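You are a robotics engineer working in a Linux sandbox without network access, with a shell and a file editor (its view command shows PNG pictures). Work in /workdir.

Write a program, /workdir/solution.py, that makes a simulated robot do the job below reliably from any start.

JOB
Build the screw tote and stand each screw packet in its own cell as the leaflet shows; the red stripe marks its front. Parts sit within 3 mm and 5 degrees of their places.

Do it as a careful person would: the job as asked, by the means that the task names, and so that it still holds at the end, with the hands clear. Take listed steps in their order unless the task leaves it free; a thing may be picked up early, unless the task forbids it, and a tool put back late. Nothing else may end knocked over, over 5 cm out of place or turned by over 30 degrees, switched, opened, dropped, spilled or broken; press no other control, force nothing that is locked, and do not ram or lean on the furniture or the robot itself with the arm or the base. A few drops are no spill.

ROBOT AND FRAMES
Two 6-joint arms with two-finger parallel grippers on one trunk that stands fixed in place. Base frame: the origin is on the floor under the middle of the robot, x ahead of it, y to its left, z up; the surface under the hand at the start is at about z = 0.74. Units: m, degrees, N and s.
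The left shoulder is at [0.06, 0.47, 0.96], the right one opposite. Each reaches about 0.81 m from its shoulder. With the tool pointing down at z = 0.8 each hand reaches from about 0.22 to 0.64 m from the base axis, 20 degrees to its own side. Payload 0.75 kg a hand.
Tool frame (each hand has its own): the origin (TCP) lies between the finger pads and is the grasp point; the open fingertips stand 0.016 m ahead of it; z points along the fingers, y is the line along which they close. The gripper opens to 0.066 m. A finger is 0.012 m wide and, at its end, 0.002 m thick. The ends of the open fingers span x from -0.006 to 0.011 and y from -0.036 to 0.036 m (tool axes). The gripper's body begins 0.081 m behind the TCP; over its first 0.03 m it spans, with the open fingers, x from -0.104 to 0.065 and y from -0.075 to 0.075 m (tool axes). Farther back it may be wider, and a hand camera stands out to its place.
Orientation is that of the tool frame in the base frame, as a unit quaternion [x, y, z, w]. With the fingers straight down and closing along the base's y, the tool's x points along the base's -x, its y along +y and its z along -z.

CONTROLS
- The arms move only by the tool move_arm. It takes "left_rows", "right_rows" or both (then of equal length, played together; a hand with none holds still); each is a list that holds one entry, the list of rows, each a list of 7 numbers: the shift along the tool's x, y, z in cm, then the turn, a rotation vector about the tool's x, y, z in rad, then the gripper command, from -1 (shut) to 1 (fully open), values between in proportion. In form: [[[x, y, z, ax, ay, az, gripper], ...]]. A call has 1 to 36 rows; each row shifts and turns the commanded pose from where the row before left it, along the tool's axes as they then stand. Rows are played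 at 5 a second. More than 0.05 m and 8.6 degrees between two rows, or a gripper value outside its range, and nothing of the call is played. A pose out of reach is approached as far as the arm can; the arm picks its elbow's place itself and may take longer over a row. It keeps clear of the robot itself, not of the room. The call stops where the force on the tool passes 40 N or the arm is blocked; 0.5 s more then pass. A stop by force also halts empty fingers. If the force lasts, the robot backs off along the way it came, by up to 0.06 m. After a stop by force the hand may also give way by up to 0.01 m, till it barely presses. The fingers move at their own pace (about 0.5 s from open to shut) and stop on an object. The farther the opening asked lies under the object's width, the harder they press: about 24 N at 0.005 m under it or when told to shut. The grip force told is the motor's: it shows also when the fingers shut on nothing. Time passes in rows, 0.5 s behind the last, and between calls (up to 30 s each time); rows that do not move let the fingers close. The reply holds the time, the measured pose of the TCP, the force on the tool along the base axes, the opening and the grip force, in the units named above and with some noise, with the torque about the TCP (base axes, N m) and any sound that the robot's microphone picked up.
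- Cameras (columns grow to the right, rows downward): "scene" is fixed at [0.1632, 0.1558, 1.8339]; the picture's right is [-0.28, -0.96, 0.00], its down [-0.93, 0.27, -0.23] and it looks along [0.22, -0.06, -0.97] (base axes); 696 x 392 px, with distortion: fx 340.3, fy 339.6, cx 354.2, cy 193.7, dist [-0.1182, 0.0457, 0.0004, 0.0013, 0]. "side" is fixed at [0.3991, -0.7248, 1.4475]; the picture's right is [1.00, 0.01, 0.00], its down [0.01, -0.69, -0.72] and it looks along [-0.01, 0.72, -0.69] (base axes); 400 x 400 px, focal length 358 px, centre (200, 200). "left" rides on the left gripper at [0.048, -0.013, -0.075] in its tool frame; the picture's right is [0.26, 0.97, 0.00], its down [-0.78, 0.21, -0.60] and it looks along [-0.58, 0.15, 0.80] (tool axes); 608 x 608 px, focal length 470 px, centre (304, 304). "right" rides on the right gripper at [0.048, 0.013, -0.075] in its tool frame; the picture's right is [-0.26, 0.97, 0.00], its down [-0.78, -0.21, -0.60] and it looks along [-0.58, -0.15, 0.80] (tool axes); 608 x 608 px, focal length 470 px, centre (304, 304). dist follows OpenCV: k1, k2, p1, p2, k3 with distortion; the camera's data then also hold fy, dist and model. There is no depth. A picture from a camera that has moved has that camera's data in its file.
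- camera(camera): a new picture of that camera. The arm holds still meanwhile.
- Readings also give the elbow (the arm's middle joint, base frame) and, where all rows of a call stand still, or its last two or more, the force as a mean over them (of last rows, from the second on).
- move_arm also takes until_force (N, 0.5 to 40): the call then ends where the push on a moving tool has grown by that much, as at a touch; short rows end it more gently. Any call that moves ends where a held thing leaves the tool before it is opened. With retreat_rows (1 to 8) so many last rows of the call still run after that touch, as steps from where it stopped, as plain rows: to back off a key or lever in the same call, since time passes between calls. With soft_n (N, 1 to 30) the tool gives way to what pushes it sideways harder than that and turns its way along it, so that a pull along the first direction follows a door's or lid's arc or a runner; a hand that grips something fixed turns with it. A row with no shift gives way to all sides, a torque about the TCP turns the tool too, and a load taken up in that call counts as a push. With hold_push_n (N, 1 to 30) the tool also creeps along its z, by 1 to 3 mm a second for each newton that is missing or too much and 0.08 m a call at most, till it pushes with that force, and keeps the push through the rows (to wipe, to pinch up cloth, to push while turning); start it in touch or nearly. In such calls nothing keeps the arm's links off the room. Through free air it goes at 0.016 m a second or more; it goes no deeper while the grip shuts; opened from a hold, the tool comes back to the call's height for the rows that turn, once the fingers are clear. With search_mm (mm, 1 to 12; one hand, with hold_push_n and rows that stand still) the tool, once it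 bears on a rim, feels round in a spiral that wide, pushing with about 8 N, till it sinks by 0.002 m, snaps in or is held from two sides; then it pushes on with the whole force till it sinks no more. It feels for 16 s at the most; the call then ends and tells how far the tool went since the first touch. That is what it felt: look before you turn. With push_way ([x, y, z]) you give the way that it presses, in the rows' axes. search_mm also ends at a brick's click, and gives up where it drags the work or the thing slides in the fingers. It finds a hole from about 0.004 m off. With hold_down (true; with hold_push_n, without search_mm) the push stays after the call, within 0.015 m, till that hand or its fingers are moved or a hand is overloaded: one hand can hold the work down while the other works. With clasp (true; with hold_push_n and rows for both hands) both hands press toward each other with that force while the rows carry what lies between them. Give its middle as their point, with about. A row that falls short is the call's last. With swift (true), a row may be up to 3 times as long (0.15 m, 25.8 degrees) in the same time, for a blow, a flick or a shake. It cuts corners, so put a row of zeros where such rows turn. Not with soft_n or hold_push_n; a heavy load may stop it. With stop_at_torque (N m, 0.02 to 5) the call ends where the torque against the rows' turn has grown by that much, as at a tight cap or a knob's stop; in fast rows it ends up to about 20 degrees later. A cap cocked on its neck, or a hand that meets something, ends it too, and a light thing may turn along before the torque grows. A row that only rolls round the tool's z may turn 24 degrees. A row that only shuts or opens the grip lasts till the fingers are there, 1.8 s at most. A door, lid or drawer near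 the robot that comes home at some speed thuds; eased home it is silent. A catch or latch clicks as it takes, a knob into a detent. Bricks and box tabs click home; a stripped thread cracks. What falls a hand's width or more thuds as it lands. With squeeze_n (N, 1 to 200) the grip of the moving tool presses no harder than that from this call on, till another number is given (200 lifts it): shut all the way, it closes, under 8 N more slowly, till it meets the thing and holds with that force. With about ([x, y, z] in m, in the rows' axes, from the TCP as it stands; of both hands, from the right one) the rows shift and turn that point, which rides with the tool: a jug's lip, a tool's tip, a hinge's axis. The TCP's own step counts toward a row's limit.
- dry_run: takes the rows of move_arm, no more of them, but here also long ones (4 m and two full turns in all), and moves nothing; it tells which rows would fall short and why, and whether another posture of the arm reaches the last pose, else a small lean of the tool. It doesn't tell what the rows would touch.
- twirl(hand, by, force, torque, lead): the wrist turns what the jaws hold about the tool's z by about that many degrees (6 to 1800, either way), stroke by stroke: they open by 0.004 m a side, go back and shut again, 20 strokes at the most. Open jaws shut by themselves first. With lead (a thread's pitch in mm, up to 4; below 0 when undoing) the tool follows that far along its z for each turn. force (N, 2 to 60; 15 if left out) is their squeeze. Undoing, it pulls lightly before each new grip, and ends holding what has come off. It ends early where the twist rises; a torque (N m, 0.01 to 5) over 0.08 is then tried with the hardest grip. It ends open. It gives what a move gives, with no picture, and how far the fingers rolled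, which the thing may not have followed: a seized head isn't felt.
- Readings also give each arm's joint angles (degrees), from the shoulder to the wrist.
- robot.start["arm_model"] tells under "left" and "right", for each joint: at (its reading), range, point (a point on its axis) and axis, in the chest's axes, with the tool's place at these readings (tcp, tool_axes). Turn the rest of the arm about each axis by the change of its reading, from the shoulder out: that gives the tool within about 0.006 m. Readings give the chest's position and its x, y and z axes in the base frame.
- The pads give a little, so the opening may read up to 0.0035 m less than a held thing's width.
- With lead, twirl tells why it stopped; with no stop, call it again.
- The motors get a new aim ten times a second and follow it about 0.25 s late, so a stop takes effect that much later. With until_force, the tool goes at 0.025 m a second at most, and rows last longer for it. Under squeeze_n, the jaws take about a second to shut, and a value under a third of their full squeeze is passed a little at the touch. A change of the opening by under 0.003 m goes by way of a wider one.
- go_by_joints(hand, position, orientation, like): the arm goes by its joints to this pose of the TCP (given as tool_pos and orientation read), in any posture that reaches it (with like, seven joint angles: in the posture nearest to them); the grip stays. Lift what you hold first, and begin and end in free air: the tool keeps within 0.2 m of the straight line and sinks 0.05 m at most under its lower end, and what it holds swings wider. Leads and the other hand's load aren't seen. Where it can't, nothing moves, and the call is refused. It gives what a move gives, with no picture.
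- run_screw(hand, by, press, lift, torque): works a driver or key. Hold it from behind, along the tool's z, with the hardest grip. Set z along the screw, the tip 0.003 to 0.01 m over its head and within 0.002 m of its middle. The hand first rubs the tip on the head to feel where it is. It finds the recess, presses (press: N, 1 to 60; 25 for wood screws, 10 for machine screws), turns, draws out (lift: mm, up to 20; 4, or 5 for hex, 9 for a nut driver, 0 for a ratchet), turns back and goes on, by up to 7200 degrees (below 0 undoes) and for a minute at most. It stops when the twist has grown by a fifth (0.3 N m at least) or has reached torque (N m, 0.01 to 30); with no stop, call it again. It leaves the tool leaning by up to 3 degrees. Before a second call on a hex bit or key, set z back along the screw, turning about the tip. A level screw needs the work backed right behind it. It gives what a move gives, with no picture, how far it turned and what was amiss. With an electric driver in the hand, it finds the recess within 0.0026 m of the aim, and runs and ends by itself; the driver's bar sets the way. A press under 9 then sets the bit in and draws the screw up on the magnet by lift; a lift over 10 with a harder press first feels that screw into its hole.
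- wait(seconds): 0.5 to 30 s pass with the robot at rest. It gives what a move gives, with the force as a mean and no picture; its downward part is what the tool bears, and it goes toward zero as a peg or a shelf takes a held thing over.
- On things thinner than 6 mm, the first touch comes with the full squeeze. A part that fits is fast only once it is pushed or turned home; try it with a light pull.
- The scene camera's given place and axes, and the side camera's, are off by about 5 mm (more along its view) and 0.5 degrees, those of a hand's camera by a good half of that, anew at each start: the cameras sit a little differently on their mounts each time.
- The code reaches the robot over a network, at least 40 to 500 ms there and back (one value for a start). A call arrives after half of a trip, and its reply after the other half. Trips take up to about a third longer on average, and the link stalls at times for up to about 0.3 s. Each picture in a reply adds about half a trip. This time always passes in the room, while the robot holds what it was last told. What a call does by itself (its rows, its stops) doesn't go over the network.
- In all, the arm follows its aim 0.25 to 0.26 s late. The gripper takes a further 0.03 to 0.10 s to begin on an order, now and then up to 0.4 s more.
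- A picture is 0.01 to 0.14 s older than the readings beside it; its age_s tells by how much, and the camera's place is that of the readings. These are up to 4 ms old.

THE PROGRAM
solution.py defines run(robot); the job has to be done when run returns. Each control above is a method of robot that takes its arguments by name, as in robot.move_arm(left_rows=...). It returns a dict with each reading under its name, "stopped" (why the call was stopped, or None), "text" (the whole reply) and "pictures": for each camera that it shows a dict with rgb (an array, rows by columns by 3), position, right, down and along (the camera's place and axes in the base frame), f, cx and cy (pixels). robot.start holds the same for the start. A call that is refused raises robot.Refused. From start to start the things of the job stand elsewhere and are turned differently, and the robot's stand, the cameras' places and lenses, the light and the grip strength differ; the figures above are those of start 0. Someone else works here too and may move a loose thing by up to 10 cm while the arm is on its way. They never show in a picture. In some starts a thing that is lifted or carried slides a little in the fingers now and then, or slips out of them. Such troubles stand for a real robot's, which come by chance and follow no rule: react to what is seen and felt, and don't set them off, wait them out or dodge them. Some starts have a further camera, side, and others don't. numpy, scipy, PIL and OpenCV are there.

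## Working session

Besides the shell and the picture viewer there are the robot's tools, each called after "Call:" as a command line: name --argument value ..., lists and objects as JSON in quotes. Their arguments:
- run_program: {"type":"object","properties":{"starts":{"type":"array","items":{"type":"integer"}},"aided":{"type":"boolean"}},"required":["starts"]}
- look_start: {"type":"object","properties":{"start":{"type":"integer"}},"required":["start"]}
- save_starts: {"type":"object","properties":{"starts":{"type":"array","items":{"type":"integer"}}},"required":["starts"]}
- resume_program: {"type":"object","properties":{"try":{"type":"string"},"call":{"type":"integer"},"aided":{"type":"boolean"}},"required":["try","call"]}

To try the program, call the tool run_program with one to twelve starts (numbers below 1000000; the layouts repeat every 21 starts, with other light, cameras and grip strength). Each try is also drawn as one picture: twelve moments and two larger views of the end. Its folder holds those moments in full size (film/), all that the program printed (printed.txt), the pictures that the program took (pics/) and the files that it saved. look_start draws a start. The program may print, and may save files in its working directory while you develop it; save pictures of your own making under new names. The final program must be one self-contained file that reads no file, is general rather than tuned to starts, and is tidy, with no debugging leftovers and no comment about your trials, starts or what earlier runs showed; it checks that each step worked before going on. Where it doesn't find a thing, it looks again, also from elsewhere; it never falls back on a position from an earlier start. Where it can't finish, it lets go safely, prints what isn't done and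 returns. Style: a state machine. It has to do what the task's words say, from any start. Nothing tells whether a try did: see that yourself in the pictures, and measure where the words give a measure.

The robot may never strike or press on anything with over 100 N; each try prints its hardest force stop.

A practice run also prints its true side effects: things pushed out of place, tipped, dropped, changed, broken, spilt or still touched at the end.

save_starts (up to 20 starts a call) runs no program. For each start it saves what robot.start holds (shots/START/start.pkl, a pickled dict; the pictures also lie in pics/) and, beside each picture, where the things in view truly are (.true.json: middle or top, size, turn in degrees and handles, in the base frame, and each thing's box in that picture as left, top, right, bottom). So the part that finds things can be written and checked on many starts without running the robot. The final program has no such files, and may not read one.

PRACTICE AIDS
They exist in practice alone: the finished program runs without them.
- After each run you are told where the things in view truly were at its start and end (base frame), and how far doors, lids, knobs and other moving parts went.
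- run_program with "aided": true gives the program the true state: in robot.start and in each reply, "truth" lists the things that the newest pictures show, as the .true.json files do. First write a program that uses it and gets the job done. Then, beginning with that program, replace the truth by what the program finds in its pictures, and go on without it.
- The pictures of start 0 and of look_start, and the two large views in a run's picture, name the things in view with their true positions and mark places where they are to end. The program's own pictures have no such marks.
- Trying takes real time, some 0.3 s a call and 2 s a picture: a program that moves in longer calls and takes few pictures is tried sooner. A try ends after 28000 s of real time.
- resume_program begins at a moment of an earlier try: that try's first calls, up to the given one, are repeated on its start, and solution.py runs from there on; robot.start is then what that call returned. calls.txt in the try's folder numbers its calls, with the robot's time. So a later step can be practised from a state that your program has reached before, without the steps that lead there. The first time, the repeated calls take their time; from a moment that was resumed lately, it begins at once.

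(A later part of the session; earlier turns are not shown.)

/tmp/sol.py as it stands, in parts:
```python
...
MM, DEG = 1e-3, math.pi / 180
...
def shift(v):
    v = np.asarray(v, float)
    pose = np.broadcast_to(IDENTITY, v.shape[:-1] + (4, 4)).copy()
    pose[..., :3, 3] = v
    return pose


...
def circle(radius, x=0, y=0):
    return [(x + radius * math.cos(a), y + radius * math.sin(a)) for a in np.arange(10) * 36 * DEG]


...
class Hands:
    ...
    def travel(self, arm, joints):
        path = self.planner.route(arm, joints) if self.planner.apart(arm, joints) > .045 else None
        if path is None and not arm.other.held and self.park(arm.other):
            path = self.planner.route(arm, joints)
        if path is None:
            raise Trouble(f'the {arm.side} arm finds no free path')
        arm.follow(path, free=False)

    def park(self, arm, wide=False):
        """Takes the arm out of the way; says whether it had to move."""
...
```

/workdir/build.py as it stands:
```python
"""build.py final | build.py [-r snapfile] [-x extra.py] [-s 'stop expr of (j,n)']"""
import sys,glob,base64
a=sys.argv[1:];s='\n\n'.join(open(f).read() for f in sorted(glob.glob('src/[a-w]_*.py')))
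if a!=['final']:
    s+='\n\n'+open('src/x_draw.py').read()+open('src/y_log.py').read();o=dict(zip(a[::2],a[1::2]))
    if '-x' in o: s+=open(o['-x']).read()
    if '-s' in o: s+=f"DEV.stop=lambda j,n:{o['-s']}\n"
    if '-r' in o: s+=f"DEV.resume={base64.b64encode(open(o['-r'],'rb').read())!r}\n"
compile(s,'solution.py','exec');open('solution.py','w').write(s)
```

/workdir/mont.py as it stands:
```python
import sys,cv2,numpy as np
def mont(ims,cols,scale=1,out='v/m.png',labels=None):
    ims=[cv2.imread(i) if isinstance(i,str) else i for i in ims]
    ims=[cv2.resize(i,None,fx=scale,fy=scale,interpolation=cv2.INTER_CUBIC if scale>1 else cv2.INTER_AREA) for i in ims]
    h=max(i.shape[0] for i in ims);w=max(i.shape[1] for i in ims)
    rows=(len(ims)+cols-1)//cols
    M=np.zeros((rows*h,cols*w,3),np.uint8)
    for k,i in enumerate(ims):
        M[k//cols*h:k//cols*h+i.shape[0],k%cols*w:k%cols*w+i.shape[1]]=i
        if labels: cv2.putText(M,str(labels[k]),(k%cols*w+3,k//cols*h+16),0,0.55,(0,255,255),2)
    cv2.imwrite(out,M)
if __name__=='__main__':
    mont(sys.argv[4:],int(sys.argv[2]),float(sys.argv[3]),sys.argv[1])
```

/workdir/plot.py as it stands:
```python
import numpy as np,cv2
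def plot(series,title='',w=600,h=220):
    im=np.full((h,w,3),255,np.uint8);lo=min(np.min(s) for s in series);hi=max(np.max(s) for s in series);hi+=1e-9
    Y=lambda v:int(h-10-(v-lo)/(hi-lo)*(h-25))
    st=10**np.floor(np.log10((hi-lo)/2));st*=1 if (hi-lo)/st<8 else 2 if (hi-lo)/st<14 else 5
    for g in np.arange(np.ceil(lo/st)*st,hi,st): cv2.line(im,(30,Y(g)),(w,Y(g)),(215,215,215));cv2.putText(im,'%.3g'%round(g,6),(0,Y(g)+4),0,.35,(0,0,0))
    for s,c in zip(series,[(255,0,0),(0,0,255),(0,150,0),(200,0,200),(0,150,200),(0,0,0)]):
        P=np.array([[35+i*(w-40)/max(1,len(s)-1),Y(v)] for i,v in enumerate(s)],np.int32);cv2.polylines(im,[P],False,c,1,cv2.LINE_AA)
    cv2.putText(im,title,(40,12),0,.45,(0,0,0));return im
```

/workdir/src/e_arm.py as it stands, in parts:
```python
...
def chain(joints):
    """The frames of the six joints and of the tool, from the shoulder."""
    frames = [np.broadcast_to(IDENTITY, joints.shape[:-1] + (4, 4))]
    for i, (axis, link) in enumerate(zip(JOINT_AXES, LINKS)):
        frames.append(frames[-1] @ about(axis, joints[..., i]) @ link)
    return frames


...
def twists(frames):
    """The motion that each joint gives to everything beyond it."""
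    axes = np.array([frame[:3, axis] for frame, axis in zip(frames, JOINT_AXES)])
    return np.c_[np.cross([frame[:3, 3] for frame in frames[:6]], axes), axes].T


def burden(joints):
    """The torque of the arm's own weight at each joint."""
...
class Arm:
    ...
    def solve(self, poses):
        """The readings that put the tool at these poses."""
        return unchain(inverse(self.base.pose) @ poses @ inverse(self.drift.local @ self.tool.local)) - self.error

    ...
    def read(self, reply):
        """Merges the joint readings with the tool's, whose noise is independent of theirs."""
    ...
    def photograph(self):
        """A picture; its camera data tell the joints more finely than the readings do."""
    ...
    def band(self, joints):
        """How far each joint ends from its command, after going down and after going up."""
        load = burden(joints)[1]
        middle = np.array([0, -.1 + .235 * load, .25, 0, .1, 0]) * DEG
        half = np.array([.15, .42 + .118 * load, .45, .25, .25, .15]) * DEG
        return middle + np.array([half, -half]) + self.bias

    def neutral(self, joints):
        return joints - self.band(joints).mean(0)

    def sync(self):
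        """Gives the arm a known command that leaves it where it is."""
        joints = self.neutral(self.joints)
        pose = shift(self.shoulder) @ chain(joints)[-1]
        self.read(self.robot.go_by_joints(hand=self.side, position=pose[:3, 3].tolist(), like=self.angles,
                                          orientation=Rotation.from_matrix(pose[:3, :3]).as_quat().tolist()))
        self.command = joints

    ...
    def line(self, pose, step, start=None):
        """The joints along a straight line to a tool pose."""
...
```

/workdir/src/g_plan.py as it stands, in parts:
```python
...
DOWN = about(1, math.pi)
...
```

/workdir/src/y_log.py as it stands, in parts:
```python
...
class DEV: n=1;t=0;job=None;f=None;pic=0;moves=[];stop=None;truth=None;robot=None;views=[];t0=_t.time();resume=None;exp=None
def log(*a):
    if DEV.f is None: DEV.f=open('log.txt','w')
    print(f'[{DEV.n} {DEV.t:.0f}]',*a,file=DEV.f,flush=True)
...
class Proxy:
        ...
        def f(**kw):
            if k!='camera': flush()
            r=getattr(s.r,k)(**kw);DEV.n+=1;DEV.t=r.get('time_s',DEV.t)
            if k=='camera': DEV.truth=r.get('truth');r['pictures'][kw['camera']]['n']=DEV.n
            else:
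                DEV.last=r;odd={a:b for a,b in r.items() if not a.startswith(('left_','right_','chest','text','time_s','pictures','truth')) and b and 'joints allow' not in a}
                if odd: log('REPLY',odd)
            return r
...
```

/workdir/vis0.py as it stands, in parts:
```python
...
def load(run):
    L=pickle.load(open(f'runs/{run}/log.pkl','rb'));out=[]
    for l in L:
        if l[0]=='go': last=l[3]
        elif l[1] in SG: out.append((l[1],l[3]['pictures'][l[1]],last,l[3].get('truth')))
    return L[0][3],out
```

View /workdir/v/m.png

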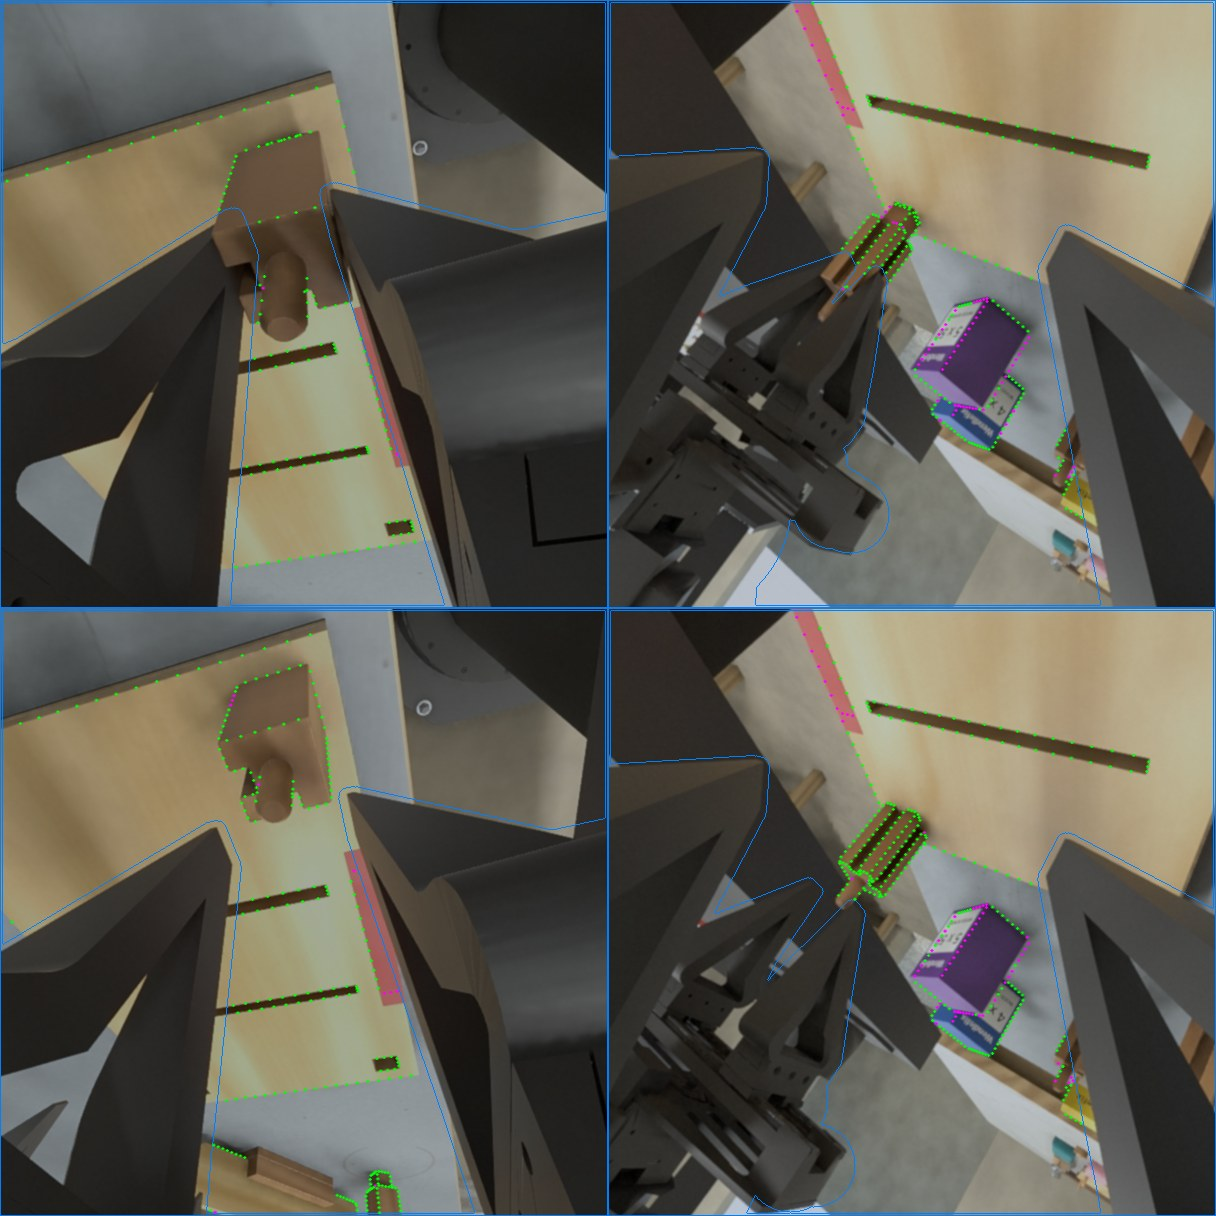

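```bash
cd /workdir && cat >> plot.py <<'E'
def scatter(sets,title='',w=400,h=300):
    im=np.full((h,w,3),255,np.uint8);A=np.concatenate([np.c_[x,y] for x,y in sets]);lo,hi=A.min(0),A.max(0)+1e-9
    P=lambda x,y:(int(35+(x-lo[0])/(hi[0]-lo[0])*(w-45)),int(h-18-(y-lo[1])/(hi[1]-lo[1])*(h-33)))
    for k in (0,1):
        st=10**np.floor(np.log10((hi[k]-lo[k])/2));st*=1 if (hi[k]-lo[k])/st<8 else 2 if (hi[k]-lo[k])/st<14 else 5
        for g in np.arange(np.ceil(lo[k]/st)*st,hi[k],st):
            a,b=(P(g,lo[1]),P(g,hi[1])) if k==0 else (P(lo[0],g),P(hi[0],g));cv2.line(im,a,b,(215,215,215));cv2.putText(im,'%.3g'%round(g,6),(a[0]-8,h-4) if k==0 else (0,a[1]+4),0,.35,(0,0,0))
    for (x,y),c in zip(sets,[(255,0,0),(0,0,255),(0,150,0),(200,0,200),(0,150,200),(0,0,0)]*5):
        for a,b in zip(x,y): cv2.circle(im,P(a,b),2,c,-1)
    cv2.putText(im,title,(40,12),0,.45,(0,0,0));return im
E
python3 - <<'E'
from dev import *
from plot import *
ims=[]
for s,side in ((0,'left'),(0,'right'),(9,'right')):
    D=[d for d in pickle.load(open(f'runs/016_start{s}/small.pkl','rb')) if d['side']==side and d['k']==0]
    for j in range(6):
        sets=[]
        for sel in (lambda d:d['dwell']==2 and not d['hold'],lambda d:d['dwell']==4 and not d['hold'],lambda d:d['dwell']==8 and not d['hold'],lambda d:d['hold']):
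            E=[d for d in D if sel(d)];sets.append(([(d['c']-d['q'])[j]/DEG for d in E],[(d['q1']-d['c'])[j]/DEG for d in E]))
        ims.append(scatter(sets,f'{s} {side} q{j+1}',330,300))
mont(ims,6)
E
```

```text
(no output)
```

View /workdir/v/m.png

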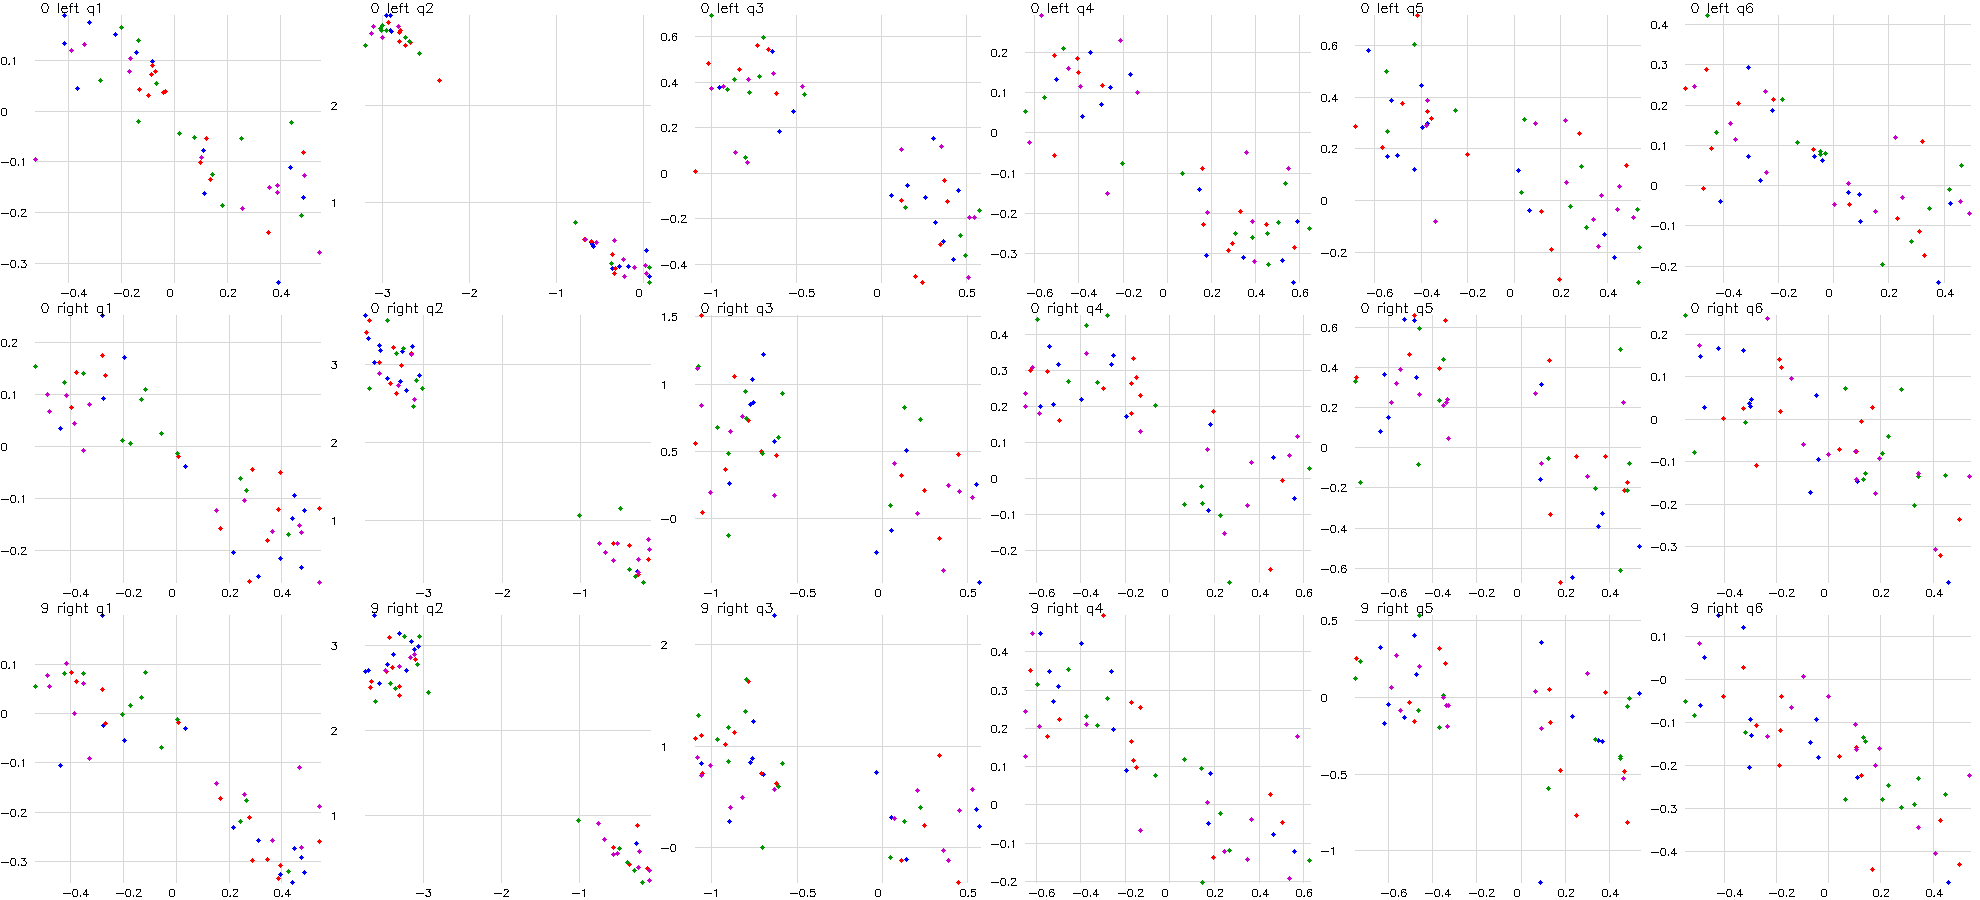

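```bash
cd /workdir && python3 - <<'E'
from dev import *
from plot import *
for s,side in ((0,'left'),(0,'right')):
    D=[d for d in pickle.load(open(f'runs/016_start{s}/small.pkl','rb')) if d['side']==side and d['k']==0]
    print(D[0]['q']/DEG,D[-1]['q']/DEG)
    for p,d in list(zip(D,D[1:]))[:26]:
        fr=chain(d['q1']);J=twists(fr);p0=fr[-1][:3,3];F=np.array(d['F']);tau=J.T@np.r_[F,np.array(d['T'])+np.cross(p0,F)]
        print(d['dwell'],'H' if d['hold'] else ' ','c-q',(d['c']-d['q'])/DEG,'dq',(d['q1']-d['q'])/DEG,'q1-last',(d['q1']-d['last'])/DEG,'tau',tau)
E
```

```text
[-54.35  28.26  79.95  -0.21  71.23 -54.17] [-53.72  27.64  73.77  -2.3   75.73 -53.39]
4   c-q [ 0.14 -2.81 -0.84  0.28 -0.48 -0.54] dq [ 0.   -0.15 -0.38 -0.01 -0.11 -0.3 ] q1-last [ 0.    1.41  0.01 -0.04  0.12  0.09] tau [ 0.28  0.09  0.43  0.07  0.19 -0.  ]
8   c-q [ 0.25 -0.36 -0.9   0.53 -0.55  0.46] dq [ 0.2   0.01 -0.54  0.41 -0.05  0.51] q1-last [ 0.1   1.56 -0.08  0.13  0.25  0.2 ] tau [ 0.08  0.14  0.15  0.11 -0.07  0.05]
2 H c-q [-0.34 -2.82  0.52  0.39  0.22 -0.38] dq [-0.21  0.    0.06  0.08  0.53 -0.22] q1-last [ 0.13  2.82 -0.46 -0.32  0.31  0.16] tau [ 0.29 -0.14 -2.23  0.06 -1.59 -0.01]
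4   c-q [-0.08 -2.35  0.39  0.58 -0.69  0.23] dq [ 0.01 -0.08  0.26  0.29 -0.4   0.15] q1-last [ 0.01  1.46  0.33 -0.03  0.04  0.07] tau [ 0.14  0.35  0.46  0.    0.2  -0.04]
8   c-q [ 0.14 -3.01  0.5  -0.56  0.03  0.28] dq [ 0.02 -0.18  0.14 -0.47  0.07  0.14] q1-last [ 0.02  1.57  0.09 -0.16  0.17  0.01] tau [-0.46  0.83  0.37 -0.22 -0.14  0.04]
2   c-q [-0.41  0.04  0.42 -0.26  0.43  0.1 ] dq [-0.23  0.55  0.04 -0.15  0.21  0.07] q1-last [ 0.04  1.76  0.07 -0.14  0.03  0.07] tau [ 0.2  -0.12 -1.31  0.04 -0.84 -0.02]
4 H c-q [ 0.39 -0.33 -0.79 -0.13  0.09  0.25] dq [ 0.23  0.28 -0.74 -0.03  0.39  0.22] q1-last [-0.16  0.61  0.05  0.1   0.3  -0.03] tau [0.02 0.5  2.21 0.02 1.37 0.01]
8   c-q [ 0.48 -3.02 -1.    0.31  0.31 -0.13] dq [ 0.28 -0.25 -0.31  0.06  0.21 -0.02] q1-last [-0.06  1.51  0.25  0.    0.15 -0.02] tau [ 0.39  0.4   0.93  0.17  0.45 -0.03]
2   c-q [ 0.39 -0.36 -0.64 -0.35 -0.5  -0.22] dq [ 0.06 -0.03 -0.1  -0.15 -0.33 -0.03] q1-last [-0.19  1.52  0.15 -0.05 -0.07  0.04] tau [ 0.21  0.3  -0.44  0.11 -0.53  0.01]
4   c-q [-0.09 -0.32 -0.73  0.29  0.19  0.33] dq [-0.01  0.01 -0.17  0.02 -0.11  0.16] q1-last [-0.01  1.56  0.11 -0.03 -0.05 -0.02] tau [ 0.29 -0.01 -1.15  0.19 -0.77  0.02]
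8 H c-q [-0.39 -0.54  0.12  0.38 -0.34  0.05] dq [-0.27  0.05  0.23  0.16 -0.42  0.06] q1-last [ 0.12  0.59  0.11 -0.22 -0.08  0.  ] tau [ 0.27 -0.57 -0.44  0.03  0.02 -0.01]
2   c-q [ 0.49 -0.59 -0.6   0.57  0.02 -0.41] dq [ 0.32 -0.   -0.42  0.2   0.14 -0.45] q1-last [-0.02  1.56 -0.17 -0.12  0.24 -0.19] tau [ 0.29 -0.56 -1.59  0.07 -0.89  0.01]
4   c-q [ 0.36 -2.68  0.35 -0.29  0.16 -0.47] dq [ 0.12 -0.03  0.04 -0.17 -0.03 -0.48] q1-last [-0.09  1.53  0.14 -0.13  0.06 -0.16] tau [-0.03  0.49 -0.19 -0.07 -0.37 -0.03]
8   c-q [ 0.18 -2.96 -0.45  0.39  0.54  0.18] dq [-0.   -0.19 -0.11  0.13  0.22 -0.02] q1-last [-0.04  1.51  0.14 -0.01 -0.06 -0.05] tau [-0.18 -0.09 -1.37  0.03 -0.92  0.01]
2 H c-q [ 0.55 -0.67  0.52 -0.44  0.37 -0.36] dq [ 0.27 -0.04  0.33 -0.28  0.39 -0.24] q1-last [-0.28  0.62 -0.19  0.16  0.02  0.12] tau [-0.5  -0.93 -1.07 -0.13 -0.55  0.03]
4   c-q [-0.1  -2.8   0.37  0.33 -0.57 -0.34] dq [-0.07 -0.05  0.34  0.14 -0.36 -0.14] q1-last [-0.07  1.5   0.42  0.06 -0.04  0.05] tau [0.47 0.61 0.6  0.26 0.21 0.02]
8   c-q [-0.07  0.08 -0.86  0.46 -0.43  0.35] dq [-0.01  0.41 -0.45  0.13  0.17  0.29] q1-last [-0.01  1.59 -0.04 -0.08  0.35  0.09] tau [0.1  0.25 0.31 0.03 0.11 0.02]
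2   c-q [ 0.11 -2.96  0.15 -0.5  -0.37  0.05] dq [ 0.03 -0.04  0.1  -0.37 -0.08  0.04] q1-last [ 0.03  1.67  0.35 -0.12  0.05  0.04] tau [ 0.65  0.57  0.32  0.28  0.02 -0.04]
4 H c-q [-0.53 -3.11 -0.93 -0.57  0.44  0.  ] dq [-0.62 -0.3  -0.55 -0.28  0.41 -0.04] q1-last [-0.1   2.81  0.38  0.29 -0.04 -0.05] tau [-0.03  1.24  0.34  0.06 -0.41  0.04]
8   c-q [-0.13 -2.74  0.47 -0.47 -0.55 -0.05] dq [-0.16 -0.04  0.19 -0.26 -0.28  0.03] q1-last [-0.16  1.51  0.17 -0.04  0.02  0.03] tau [ 0.05  0.63  0.21 -0.02 -0.11  0.01]
2   c-q [-0.14 -2.9   0.32  0.59 -0.39 -0.04] dq [-0.03 -0.14  0.1   0.37 -0.11  0.02] q1-last [-0.03  1.51  0.23  0.03  0.03  0.02] tau [-0.38  0.79  1.28 -0.19  0.54 -0.01]
4   c-q [ 0.1  -0.6   0.12 -0.51 -0.37 -0.07] dq [-0.    0.01  0.   -0.32 -0.03  0.02] q1-last [-0.    1.56  0.25 -0.06  0.1   0.02] tau [-0.02  0.46  0.2  -0.05  0.01 -0.01]
8 H c-q [ 0.36 -0.1  -0.46  0.55  0.36 -0.51] dq [ 0.21  0.23 -0.08  0.46  0.19 -0.26] q1-last [-0.15  0.33  0.38 -0.09 -0.18  0.25] tau [-0.26  0.16  1.44 -0.13  0.95  0.01]
2   c-q [-0.32  0.07  0.26  0.52  0.06 -0.07] dq [-0.15  0.31  0.15  0.21  0.03  0.  ] q1-last [ 0.02  1.5   0.34 -0.07  0.13  0.  ] tau [ 0.17  0.79  1.1   0.07  0.56 -0.01]
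4   c-q [ 0.49 -2.93 -1.02  0.16 -0.36  0.32] dq [ 0.41 -0.07 -0.53  0.07 -0.04  0.43] q1-last [0.07 1.6  0.03 0.07 0.07 0.26] tau [-0.1  -0.34 -1.12 -0.07 -0.67 -0.02]
8   c-q [ 0.02 -0.78 -0.69 -0.2   0.54 -0.03] dq [-0.02  0.02 -0.09 -0.28  0.36  0.05] q1-last [-0.02  1.58  0.16 -0.28  0.07  0.05] tau [-0.01 -0.09 -0.9  -0.03 -0.58 -0.02]
[62.06 53.83 33.26  0.22 92.72 61.85] [62.45 45.17 36.2   3.21 92.26 58.92]
4   c-q [ 0.17 -3.39 -0.79 -0.16  0.25 -0.4 ] dq [ 0.01 -0.18 -0.06  0.17  0.21 -0.4 ] q1-last [-0.01  1.8   0.28  0.17  0.21 -0.15] tau [ 0.44 -1.5  -2.53  0.12 -2.17  0.02]
8   c-q [-0.54 -0.2  -0.59 -0.38  0.34  0.45] dq [-0.38  0.01  0.35  0.05  0.13  0.31] q1-last [0.   1.68 0.6  0.18 0.05 0.02] tau [0.21 0.92 1.1  0.03 0.74 0.01]
2 H c-q [ 0.47 -0.69 -1.09 -0.13 -0.46  0.18] dq [ 0.31 -0.1   0.03 -0.   -0.19  0.  ] q1-last [-0.15  0.59  1.11  0.13  0.27 -0.18] tau [0.03 1.36 2.45 0.01 2.29 0.01]
4   c-q [ 0.35 -3.43  0.44  0.2   0.38 -0.33] dq [ 0.17 -0.67  0.92  0.38  0.34 -0.3 ] q1-last [-0.03  1.3   0.93  0.38  0.21 -0.12] tau [ 0.49  1.81  2.13  0.18  1.55 -0.01]
8   c-q [-0.42 -3.35 -0.8   0.15  0.12  0.13] dq [-0.3  -0.21 -0.05  0.08  0.07 -0.01] q1-last [-0.03  1.76  0.3   0.08  0.17 -0.01] tau [0.25 1.58 1.8  0.06 1.17 0.01]
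2   c-q [ 0.47 -3.75 -0.77 -0.5  -0.6   0.11] dq [ 0.24 -0.12  0.08 -0.18 -0.45 -0.04] q1-last [-0.08  2.17  0.4   0.07 -0.1  -0.04] tau [-0.91 -1.07 -2.6  -0.29 -2.49  0.03]
4 H c-q [ 0.26 -3.33  0.07  0.24 -0.33 -0.1 ] dq [ 0.15 -0.59  0.49  0.09 -0.28 -0.16] q1-last [-0.1   2.73  0.41 -0.15  0.05 -0.06] tau [-0.18 -1.05 -2.46 -0.08 -2.31  0.01]
8   c-q [ 0.01 -3.26 -0.7   0.23 -0.46 -0.55] dq [-0.01 -0.06 -0.22  0.13  0.14 -0.3 ] q1-last [-0.01  1.9   0.04  0.13  0.35  0.1 ] tau [ 0.18  0.69  0.95  0.07  0.66 -0.  ]
2   c-q [ 0.31 -3.63  0.14 -0.2   0.54  0.46] dq [ 0.06 -0.61  0.65 -0.02  0.05  0.07] q1-last [-0.1   1.57  0.9  -0.02 -0.24 -0.23] tau [-0.46 -1.62 -2.61 -0.15 -2.1  -0.06]
4   c-q [ 0.28 -0.27  0.11  0.5  -0.37  0.11] dq [0.02 0.04 0.43 0.5  0.03 0.03] q1-last [-0.11  1.76  0.68  0.24  0.15  0.03] tau [0.18 1.8  1.98 0.05 1.18 0.01]
8 H c-q [ 0.54 -3.12 -1.06  0.54  0.09 -0.14] dq [ 0.28 -0.56 -0.22  0.6   0.01 -0.04] q1-last [-0.26  2.56  0.84  0.06 -0.08  0.1 ] tau [ 0.25 -0.68 -2.2   0.09 -2.22  0.  ]
2   c-q [ 0.39 -3.3  -0.7   0.56  0.35 -0.3 ] dq [ 0.18 -0.52  0.52  0.5  -0.04 -0.25] q1-last [-0.07  1.42  0.77  0.19 -0.14 -0.1 ] tau [-0.11 -1.36 -2.41  0.06 -2.    0.02]
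4   c-q [ 0.54 -3.29 -1.1  -0.63 -0.5  -0.19] dq [ 0.43 -0.31 -0.54 -0.33 -0.04 -0.05] q1-last [ 0.03  1.63  0.11  0.05  0.22 -0.01] tau [-0.32 -0.48 -1.1  -0.14 -1.   -0.03]
8   c-q [ 0.27 -0.3   0.13 -0.28 -0.73  0.33] dq [ 0.18 -0.02  0.96  0.18 -0.9   0.12] q1-last [ 0.07  1.72  1.21  0.2  -0.42 -0.05] tau [-0.73  1.61  1.92 -0.33  1.23  0.02]
2 H c-q [ 0.15 -3.16  0.35  0.35  0.07  0.2 ] dq [ 0.03 -0.04 -0.03  0.27  0.34  0.1 ] q1-last [-0.12  3.12 -0.38 -0.08  0.27 -0.09] tau [-0.08 -0.7  -2.83 -0.01 -3.03 -0.04]
4   c-q [-0.28 -0.13 -0.71 -0.17 -0.74  0.5 ] dq [-0.1   0.37 -0.21  0.09 -0.39  0.26] q1-last [ 0.02  1.95  0.05  0.09  0.1  -0.09] tau [-0.03 -0.51 -0.76 -0.04 -0.63 -0.02]
8   c-q [-0.35 -0.39 -0.61 -0.32  0.48  0.14] dq [-0.21 -0.02 -0.01 -0.06  0.26  0.01] q1-last [-0.01  1.81  0.24  0.02  0.04  0.01] tau [-0.18 -0.37 -0.95 -0.11 -0.91  0.01]
2   c-q [-0.28 -3.56 -0.63  0.17  0.09 -0.32] dq [-0.18 -0.32 -0.06  0.08 -0.07 -0.16] q1-last [-0.06  1.8   0.19  0.08  0.03  0.01] tau [-0.18 -1.2  -1.5   0.03 -1.04 -0.  ]
4 H c-q [-0.35 -0.76 -0.82 -0.37 -0.58  0.11] dq [-0.36 -0.06 -0.06 -0.03 -0.36 -0.03] q1-last [-0.01  0.7   0.76  0.35  0.23 -0.14] tau [ 0.24  0.49  1.13  0.06  1.14 -0.01]
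8   c-q [-0.17 -1.02 -0.9  -0.46 -0.75  0.34] dq [-0.17  0.04 -0.42 -0.19 -0.42  0.21] q1-last [-0.14  1.98  0.04  0.02  0.08  0.02] tau [-0.67 -0.99 -2.07 -0.25 -1.91  0.01]
2   c-q [ 0.22 -3.71 -0.76  0.18 -0.62 -0.07] dq [ 0.02 -0.37  0.11  0.33 -0.25 -0.24] q1-last [-0.05  1.88  0.41  0.33  0.12 -0.24] tau [-0.21 -1.71 -2.59  0.03 -2.   -0.03]
4   c-q [-0.38 -0.37 -0.87 -0.3   0.47 -0.19] dq [-0.23  0.31  0.19 -0.05  0.25 -0.17] q1-last [-0.01  2.13  0.61 -0.    0.04 -0.13] tau [-0.27 -0.79 -2.22 -0.04 -2.12  0.01]
8 H c-q [-0.42 -0.12 -1.01  0.36  0.46  0.41] dq [-0.32  0.51 -0.81  0.41  0.69  0.1 ] q1-last [ 0.1   0.63  0.2   0.04  0.22 -0.31] tau [0.46 0.94 1.62 0.04 1.38 0.  ]
2   c-q [ 0.45 -0.28 -0.9  -0.26  0.09 -0.05] dq [ 0.35  0.07 -0.64  0.05  0.41  0.01] q1-last [ 0.06  1.79 -0.19  0.07  0.51  0.01] tau [ 0.05  0.36  0.36 -0.04  0.18 -0.03]
4   c-q [-0.27 -3.69 -0.92 -0.15 -0.48  0.13] dq [-0.13 -0.12 -0.56  0.13  0.18  0.12] q1-last [-0.01  2.12 -0.09  0.13  0.41  0.12] tau [ 0.18  1.22  1.1  -0.01  0.51 -0.02]
8   c-q [-0.13 -0.5  -0.97  0.63 -0.35  0.28] dq [-0.04  0.66 -0.29  0.66  0.09  0.35] q1-last [-0.04  2.6   0.23  0.28  0.19  0.22] tau [-0.1  -1.9  -3.12  0.09 -2.63 -0.01]
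```

```bash
cd /workdir && cat > x2.py <<'E'
def exp(job):
    room=job.room;rb=room.robot
    for a in room.arms: job.hands.park(a)
    a=room.arms[1];job.hands.travel(a,np.array([40,40,22,0,80,0])*DEG);a.sync();c=a.command
    def show(name,f,n=14):
        o=[];t=DEV.t
        for i in range(n): r=f();o.append(r['right_joint angles'][3])
        log(f'{name:12s}',np.array(o),f'{(DEV.t-t)/n:.2f}s')
    mv=lambda rows,**k:(lambda:rb.move_arm(right_rows=[[list(r)+[0]*(6-len(r))+[1] for r in rows]],**k))
    show('zero1',mv([[0]]));show('zero8',mv([[0]]*8));show('wait',lambda:rb.wait(seconds=1),8)
    for d in (.001,.02,.1,.4,1.5): show(f'y{d}',mv([[0,d],[0,-d]]))
    show('y1.5+0',mv([[0,1.5],[0,-1.5],[0],[0]]))
    show('zero1',mv([[0]]))
    show('roll',mv([[0,0,0,0,0,.02],[0,0,0,0,0,-.02]]))
    show('y.1uf',mv([[0,.1],[0,-.1]],until_force=39))
    P=shift(a.shoulder)@chain(c)[-1]
    show('goj',lambda:rb.go_by_joints(hand='right',position=P[:3,3].tolist(),orientation=Rotation.from_matrix(P[:3,:3]).as_quat().tolist(),like=a.angles))
    log(c/DEG)
DEV.exp=exp
E
python3 build.py -x x2.py
```

```text
(no output)
```

Call:
run_program --starts '[0]' --aided true

```text
start 0: the program ran to its end; ended at 263 s after 182 calls; force stops 0; side effects: none; picture: runs/017_start0/film.png
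truly, at the start (base frame, m): tote floor middle [0.514, 0.067, 0.749], turned -91.0 degrees; grooved corner post middle [0.297, 0.346, 0.778], turned -127.0 degrees; grooved corner post middle [0.374, -0.128, 0.778], turned -45.0 degrees; grooved corner post middle [0.506, -0.138, 0.778], turned -160.0 degrees; grooved corner post middle [0.446, -0.192, 0.778], turned -165.0 degrees; long side board middle [0.378, 0.306, 0.77], turned -62.0 degrees; short end board middle [0.449, 0.343, 0.77], turned -62.0 degrees; notched divider middle [0.519, 0.381, 0.774], turned -62.0 degrees; cap rail middle [0.264, 0.212, 0.748], turned -92.0 degrees; long side board middle [0.413, 0.324, 0.77], turned -62.0 degrees; short end board middle [0.484, 0.362, 0.77], turned -62.0 degrees; notched divider middle [0.555, 0.399, 0.774], turned -62.0 degrees; cap rail middle [0.28, -0.015, 0.748], turned -99.0 degrees; handle board middle [0.59, 0.418, 0.806], turned -62.0 degrees; red screw packet middle [0.603, -0.125, 0.773], turned -74.0 degrees; yellow screw packet middle [0.409, -0.382, 0.773], turned 177.0 degrees
truly, at the end (base frame, m): tote floor middle [0.514, 0.067, 0.749], turned -91.0 degrees; grooved corner post middle [0.297, 0.346, 0.778], turned -127.0 degrees; grooved corner post middle [0.374, -0.128, 0.778], turned -45.0 degrees; grooved corner post middle [0.506, -0.138, 0.778], turned -160.0 degrees; grooved corner post middle [0.446, -0.192, 0.778], turned -165.0 degrees; long side board middle [0.378, 0.306, 0.77], turned -62.0 degrees; short end board middle [0.449, 0.343, 0.77], turned -62.0 degrees; notched divider middle [0.519, 0.381, 0.774], turned -62.0 degrees; cap rail middle [0.264, 0.212, 0.748], turned -92.0 degrees; long side board middle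 [0.413, 0.324, 0.77], turned -62.0 degrees; short end board middle [0.484, 0.362, 0.77], turned -62.0 degrees; notched divider middle [0.555, 0.399, 0.774], turned -62.0 degrees; cap rail middle [0.28, -0.015, 0.748], turned -99.0 degrees; handle board middle [0.59, 0.418, 0.806], turned -62.0 degrees; red screw packet middle [0.603, -0.125, 0.773], turned -74.0 degrees; yellow screw packet middle [0.409, -0.382, 0.773], turned 177.0 degrees
```

```bash
cd /workdir && cat runs/017_start0/log.txt | cut -c1-200
```

```text
[3 6]       move left rows16 to [270.4 551.2 998.6] err [ 0.4  1.2 -1.4] dq [-0.03  0.45 -0.07  0.32 -0.05 -0.06] w 0.0659
[5 11]       move right rows15 to [ 269.4 -549.9  998.1] err [-0.6  0.1 -1.9] dq [ 0.05  0.2   0.22 -0.1  -0.07  0.16] w 0.0659
[6 16]       move right rows19 to [ 538.9  -66.6 1133.9] err [-0.9  0.8 -1.1] dq [ 0.11 -0.11  0.39  0.   -0.11 -0.07] w 0.0659
[21 32] zero1        [22.8 22.8 22.7 22.7 22.6 22.6 22.6 22.6 22.6 22.6 22.6 22.6 22.6 22.6] 1.09s
[35 67] zero8        [22.6 22.6 22.6 22.6 22.6 22.6 22.6 22.6 22.6 22.6 22.6 22.6 22.6 22.6] 2.49s
[43 82] wait         [22.6 22.6 22.6 22.6 22.6 22.6 22.6 22.6] 1.89s
[57 100] y0.001       [22.6 22.6 22.6 22.6 22.6 22.6 22.6 22.6 22.6 22.6 22.6 22.6 22.6 22.6] 1.29s
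[71 118] y0.02        [22.6 22.6 22.6 22.6 22.6 22.6 22.6 22.6 22.6 22.6 22.6 22.6 22.6 22.6] 1.29s
[85 136] y0.1         [22.6 22.5 22.5 22.5 22.5 22.5 22.5 22.7 22.8 22.8 22.7 22.8 22.8 22.7] 1.28s
[99 154] y0.4         [22.4 22.5 22.8 22.5 22.4 22.6 22.1 22.9 22.6 22.8 23.2 22.6 23.  22.9] 1.30s
[113 173] y1.5         [21.9 21.1 22.  21.2 21.1 23.4 23.1 23.3 22.6 22.2 22.4 22.8 22.6 22.6] 1.31s
[127 196] y1.5+0       [21.7 20.9 21.9 22.6 23.7 23.4 23.3 22.2 23.2 22.9 22.5 22.5 22.8 23.2] 1.69s
[141 211] zero1        [23.2 23.2 23.2 23.3 23.3 23.3 23.3 23.3 23.3 23.4 23.4 23.4 23.4 23.4] 1.08s
[155 230] roll         [21.3 22.8 21.7 21.1 23.6 22.6 22.4 22.7 22.4 22.3 22.9 22.6 22.1 23.8] 1.32s
[169 248] y.1uf        [24.1 23.9 23.8 23.8 23.9 23.9 24.  23.2 23.4 23.4 24.3 24.3 22.9 22.4] 1.29s
[183 263] goj          [22.3 22.3 22.2 22.2 22.2 22.1 22.1 22.1 22.1 22.1 22.  22.  22.  22. ] 1.09s
[183 263] [40.11 38.08 22.14  0.   79.79 -0.07]
[183 263] END real 198
```

```bash
cd /workdir
cat > x2.py <<'E'
def exp(job):
    room=job.room;out=[];R=np.random.default_rng(1);rb=room.robot
    def goj(a,c):
        P=shift(a.shoulder)@chain(c)[-1];a.read(rb.go_by_joints(hand=a.side,position=P[:3,3].tolist(),orientation=Rotation.from_matrix(P[:3,:3]).as_quat().tolist(),like=a.angles));a.command=c
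    for a in room.arms: job.hands.park(a)
    for a,ps in zip(room.arms,([(.34,.08,.9)],[(.36,-.08,.9)])):
        for k,p in enumerate(ps):
            job.hands.travel(a,a.solve(shift(p)@DOWN));a.photograph();a.bias=np.zeros((2,6))
            for i in range(40):
                q=a.joints;b=a.band(q);half=(b[0]-b[1])/2
                u=R.choice([-1,1],6)*(half*R.choice([1,1,1,.7],6)+R.uniform(-.12,.4,6)*DEG)
                c=a.neutral(q)+u;goal=q+np.sign(u)*np.maximum(abs(u)-half,0)
                t=DEV.t;goj(a,c);dt=DEV.t-t;last=c;q2=None
                if i%2: last=a.neutral(goal);goj(a,last)
                r=DEV.last;a.photograph();q1=a.joints
                if i%4<2: rb.wait(seconds=3);a.photograph();q2=a.joints
                out.append(dict(side=a.side,k=k,q=q,c=c,last=last,hold=i%2==0,q1=q1,q2=q2,dt=dt,F=r[a.side+'_wrist_force'],T=r[a.side+'_ft_torque']))
        job.hands.park(a)
    pickle.dump(out,open('small.pkl','wb'))
DEV.exp=exp
E
python3 build.py -x x2.py
```

```text
(no output)
```

Call:
run_program --starts '[0,9]' --aided true

```text
start 0: the program ran to its end; ended at 389 s after 290 calls; force stops 0; side effects: none; picture: runs/018_start0/film.png
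truly, at the start (base frame, m): tote floor middle [0.514, 0.067, 0.749], turned -91.0 degrees; grooved corner post middle [0.297, 0.346, 0.778], turned -127.0 degrees; grooved corner post middle [0.374, -0.128, 0.778], turned -45.0 degrees; grooved corner post middle [0.506, -0.138, 0.778], turned -160.0 degrees; grooved corner post middle [0.446, -0.192, 0.778], turned -165.0 degrees; long side board middle [0.378, 0.306, 0.77], turned -62.0 degrees; short end board middle [0.449, 0.343, 0.77], turned -62.0 degrees; notched divider middle [0.519, 0.381, 0.774], turned -62.0 degrees; cap rail middle [0.264, 0.212, 0.748], turned -92.0 degrees; long side board middle [0.413, 0.324, 0.77], turned -62.0 degrees; short end board middle [0.484, 0.362, 0.77], turned -62.0 degrees; notched divider middle [0.555, 0.399, 0.774], turned -62.0 degrees; cap rail middle [0.28, -0.015, 0.748], turned -99.0 degrees; handle board middle [0.59, 0.418, 0.806], turned -62.0 degrees; red screw packet middle [0.603, -0.125, 0.773], turned -74.0 degrees; yellow screw packet middle [0.409, -0.382, 0.773], turned 177.0 degrees
truly, at the end (base frame, m): tote floor middle [0.514, 0.067, 0.749], turned -91.0 degrees; grooved corner post middle [0.297, 0.346, 0.778], turned -127.0 degrees; grooved corner post middle [0.374, -0.128, 0.778], turned -45.0 degrees; grooved corner post middle [0.506, -0.138, 0.778], turned -160.0 degrees; grooved corner post middle [0.446, -0.192, 0.778], turned -165.0 degrees; long side board middle [0.378, 0.306, 0.77], turned -62.0 degrees; short end board middle [0.449, 0.343, 0.77], turned -62.0 degrees; notched divider middle [0.519, 0.381, 0.774], turned -62.0 degrees; cap rail middle [0.264, 0.212, 0.748], turned -92.0 degrees; long side board middle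 [0.413, 0.324, 0.77], turned -62.0 degrees; short end board middle [0.484, 0.362, 0.77], turned -62.0 degrees; notched divider middle [0.555, 0.399, 0.774], turned -62.0 degrees; cap rail middle [0.28, -0.015, 0.748], turned -99.0 degrees; handle board middle [0.59, 0.418, 0.806], turned -62.0 degrees; red screw packet middle [0.603, -0.125, 0.773], turned -74.0 degrees; yellow screw packet middle [0.409, -0.382, 0.773], turned 177.0 degrees

start 9: the program ran to its end; ended at 351 s after 290 calls; force stops 0; side effects: none; picture: runs/018_start9/film.png
truly, at the start (base frame, m): tote floor middle [0.549, 0.023, 0.749], turned -88.0 degrees; grooved corner post middle [0.498, 0.232, 0.778], turned 147.0 degrees; grooved corner post middle [0.354, 0.144, 0.778], turned 145.0 degrees; grooved corner post middle [0.675, -0.165, 0.778], turned -136.0 degrees; grooved corner post middle [0.394, 0.225, 0.778], turned -11.0 degrees; long side board middle [0.369, 0.356, 0.77], turned -90.0 degrees; short end board middle [0.449, 0.356, 0.77], turned -90.0 degrees; notched divider middle [0.529, 0.356, 0.774], turned -90.0 degrees; cap rail middle [0.307, 0.128, 0.748], turned 93.0 degrees; long side board middle [0.409, 0.356, 0.77], turned -90.0 degrees; short end board middle [0.489, 0.356, 0.77], turned -90.0 degrees; notched divider middle [0.569, 0.356, 0.774], turned -90.0 degrees; cap rail middle [0.375, -0.188, 0.748], turned 2.0 degrees; handle board middle [0.609, 0.356, 0.806], turned -90.0 degrees; red screw packet middle [0.485, -0.274, 0.773], turned 81.0 degrees; yellow screw packet middle [0.568, -0.194, 0.773], turned 125.0 degrees
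truly, at the end (base frame, m): tote floor middle [0.549, 0.023, 0.749], turned -88.0 degrees; grooved corner post middle [0.498, 0.232, 0.778], turned 147.0 degrees; grooved corner post middle [0.354, 0.144, 0.778], turned 145.0 degrees; grooved corner post middle [0.675, -0.165, 0.778], turned -136.0 degrees; grooved corner post middle [0.394, 0.225, 0.778], turned -11.0 degrees; long side board middle [0.369, 0.356, 0.77], turned -90.0 degrees; short end board middle [0.449, 0.356, 0.77], turned -90.0 degrees; notched divider middle [0.529, 0.356, 0.774], turned -90.0 degrees; cap rail middle [0.307, 0.128, 0.748], turned 93.0 degrees; long side board middle [0.409, 0.356, 0.77], turned -90.0 degrees; short end board middle [0.489, 0.356, 0.77], turned -90.0 degrees; notched divider middle [0.569, 0.356, 0.774], turned -90.0 degrees; cap rail middle [0.375, -0.188, 0.748], turned 2.0 degrees; handle board middle [0.609, 0.356, 0.806], turned -90.0 degrees; red screw packet middle [0.485, -0.274, 0.773], turned 81.0 degrees; yellow screw packet middle [0.568, -0.194, 0.773], turned 125.0 degrees
```

```bash
cd /workdir && python3 - <<'E'
from dev import *
from plot import *
ims=[]
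for s,side in ((0,'left'),(0,'right'),(9,'left'),(9,'right')):
    D=[d for d in pickle.load(open(f'runs/018_start{s}/small.pkl','rb')) if d['side']==side and d['k']==0]
    print(np.mean([d['dt'] for d in D]),D[0]['q']/DEG,burden(D[0]['q']))
    for j in range(6):
        sets=[]
        for sel,k in ((lambda d:not d['hold'],'q1'),(lambda d:d['hold'],'q1'),(lambda d:d['hold'] and d['q2'] is not None,'q2')):
            E=[d for d in D if sel(d)];sets.append(([(d['c']-d['q'])[j]/DEG for d in E],[(d[k]-d['c'])[j]/DEG for d in E]))
        ims.append(scatter(sets,f'{s} {side} q{j+1}',330,260))
    for h in (0,1):
        c=np.array([d['q2']-d['q1'] for d in D if d['q2'] is not None and d['hold']==h])/DEG*1000;print('creep mdeg',h,c.mean(0).round(),c.std(0).round())
mont(ims,6)
E
```

```text
1.6975000000000016 [-54.34  28.32  79.92  -0.22  71.25 -54.1 ] [ 0.    7.01  3.3  -0.1   0.09 -0.  ]
creep mdeg 0 [  3. -26.  -5.   0.   3.   2.] [20. 16. 73. 15. 45.  7.]
creep mdeg 1 [-24. -56.  24.   4.  -4. -13.] [ 31. 112. 127.  12.  50.  15.]
1.694999999999998 [52.46 30.84 75.95 -0.09 73.18 52.54] [ 0.    7.24  3.32  0.11  0.08 -0.  ]
creep mdeg 0 [ -6. -34.  27.   1.   9.  -3.] [10. 21. 69. 10. 37.  4.]
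creep mdeg 1 [ -1. -62. -18.   3.  10.   2.] [ 41.  96. 146.  23.  47.  27.]
1.4224999999999994 [-54.2   28.54  79.78   0.12  71.42 -54.4 ] [ 0.    7.02  3.3  -0.11  0.08 -0.  ]
creep mdeg 0 [  4. -24. -18.  -2.  47.  -4.] [24. 24. 78.  8. 51. 12.]
creep mdeg 1 [-12. -63.  50.  -0. -15.  -4.] [ 27.  91. 132.  17.  47.  19.]
1.452500000000002 [52.22 30.86 76.01  0.16 73.06 52.18] [0.   7.24 3.32 0.1  0.09 0.  ]
creep mdeg 0 [-14. -37.  61.   5. -51.   1.] [11. 29. 68. 11. 99.  7.]
creep mdeg 1 [  2. -65. -19.   3.  21.  -1.] [ 52. 103. 128.  17.  44.  26.]
```

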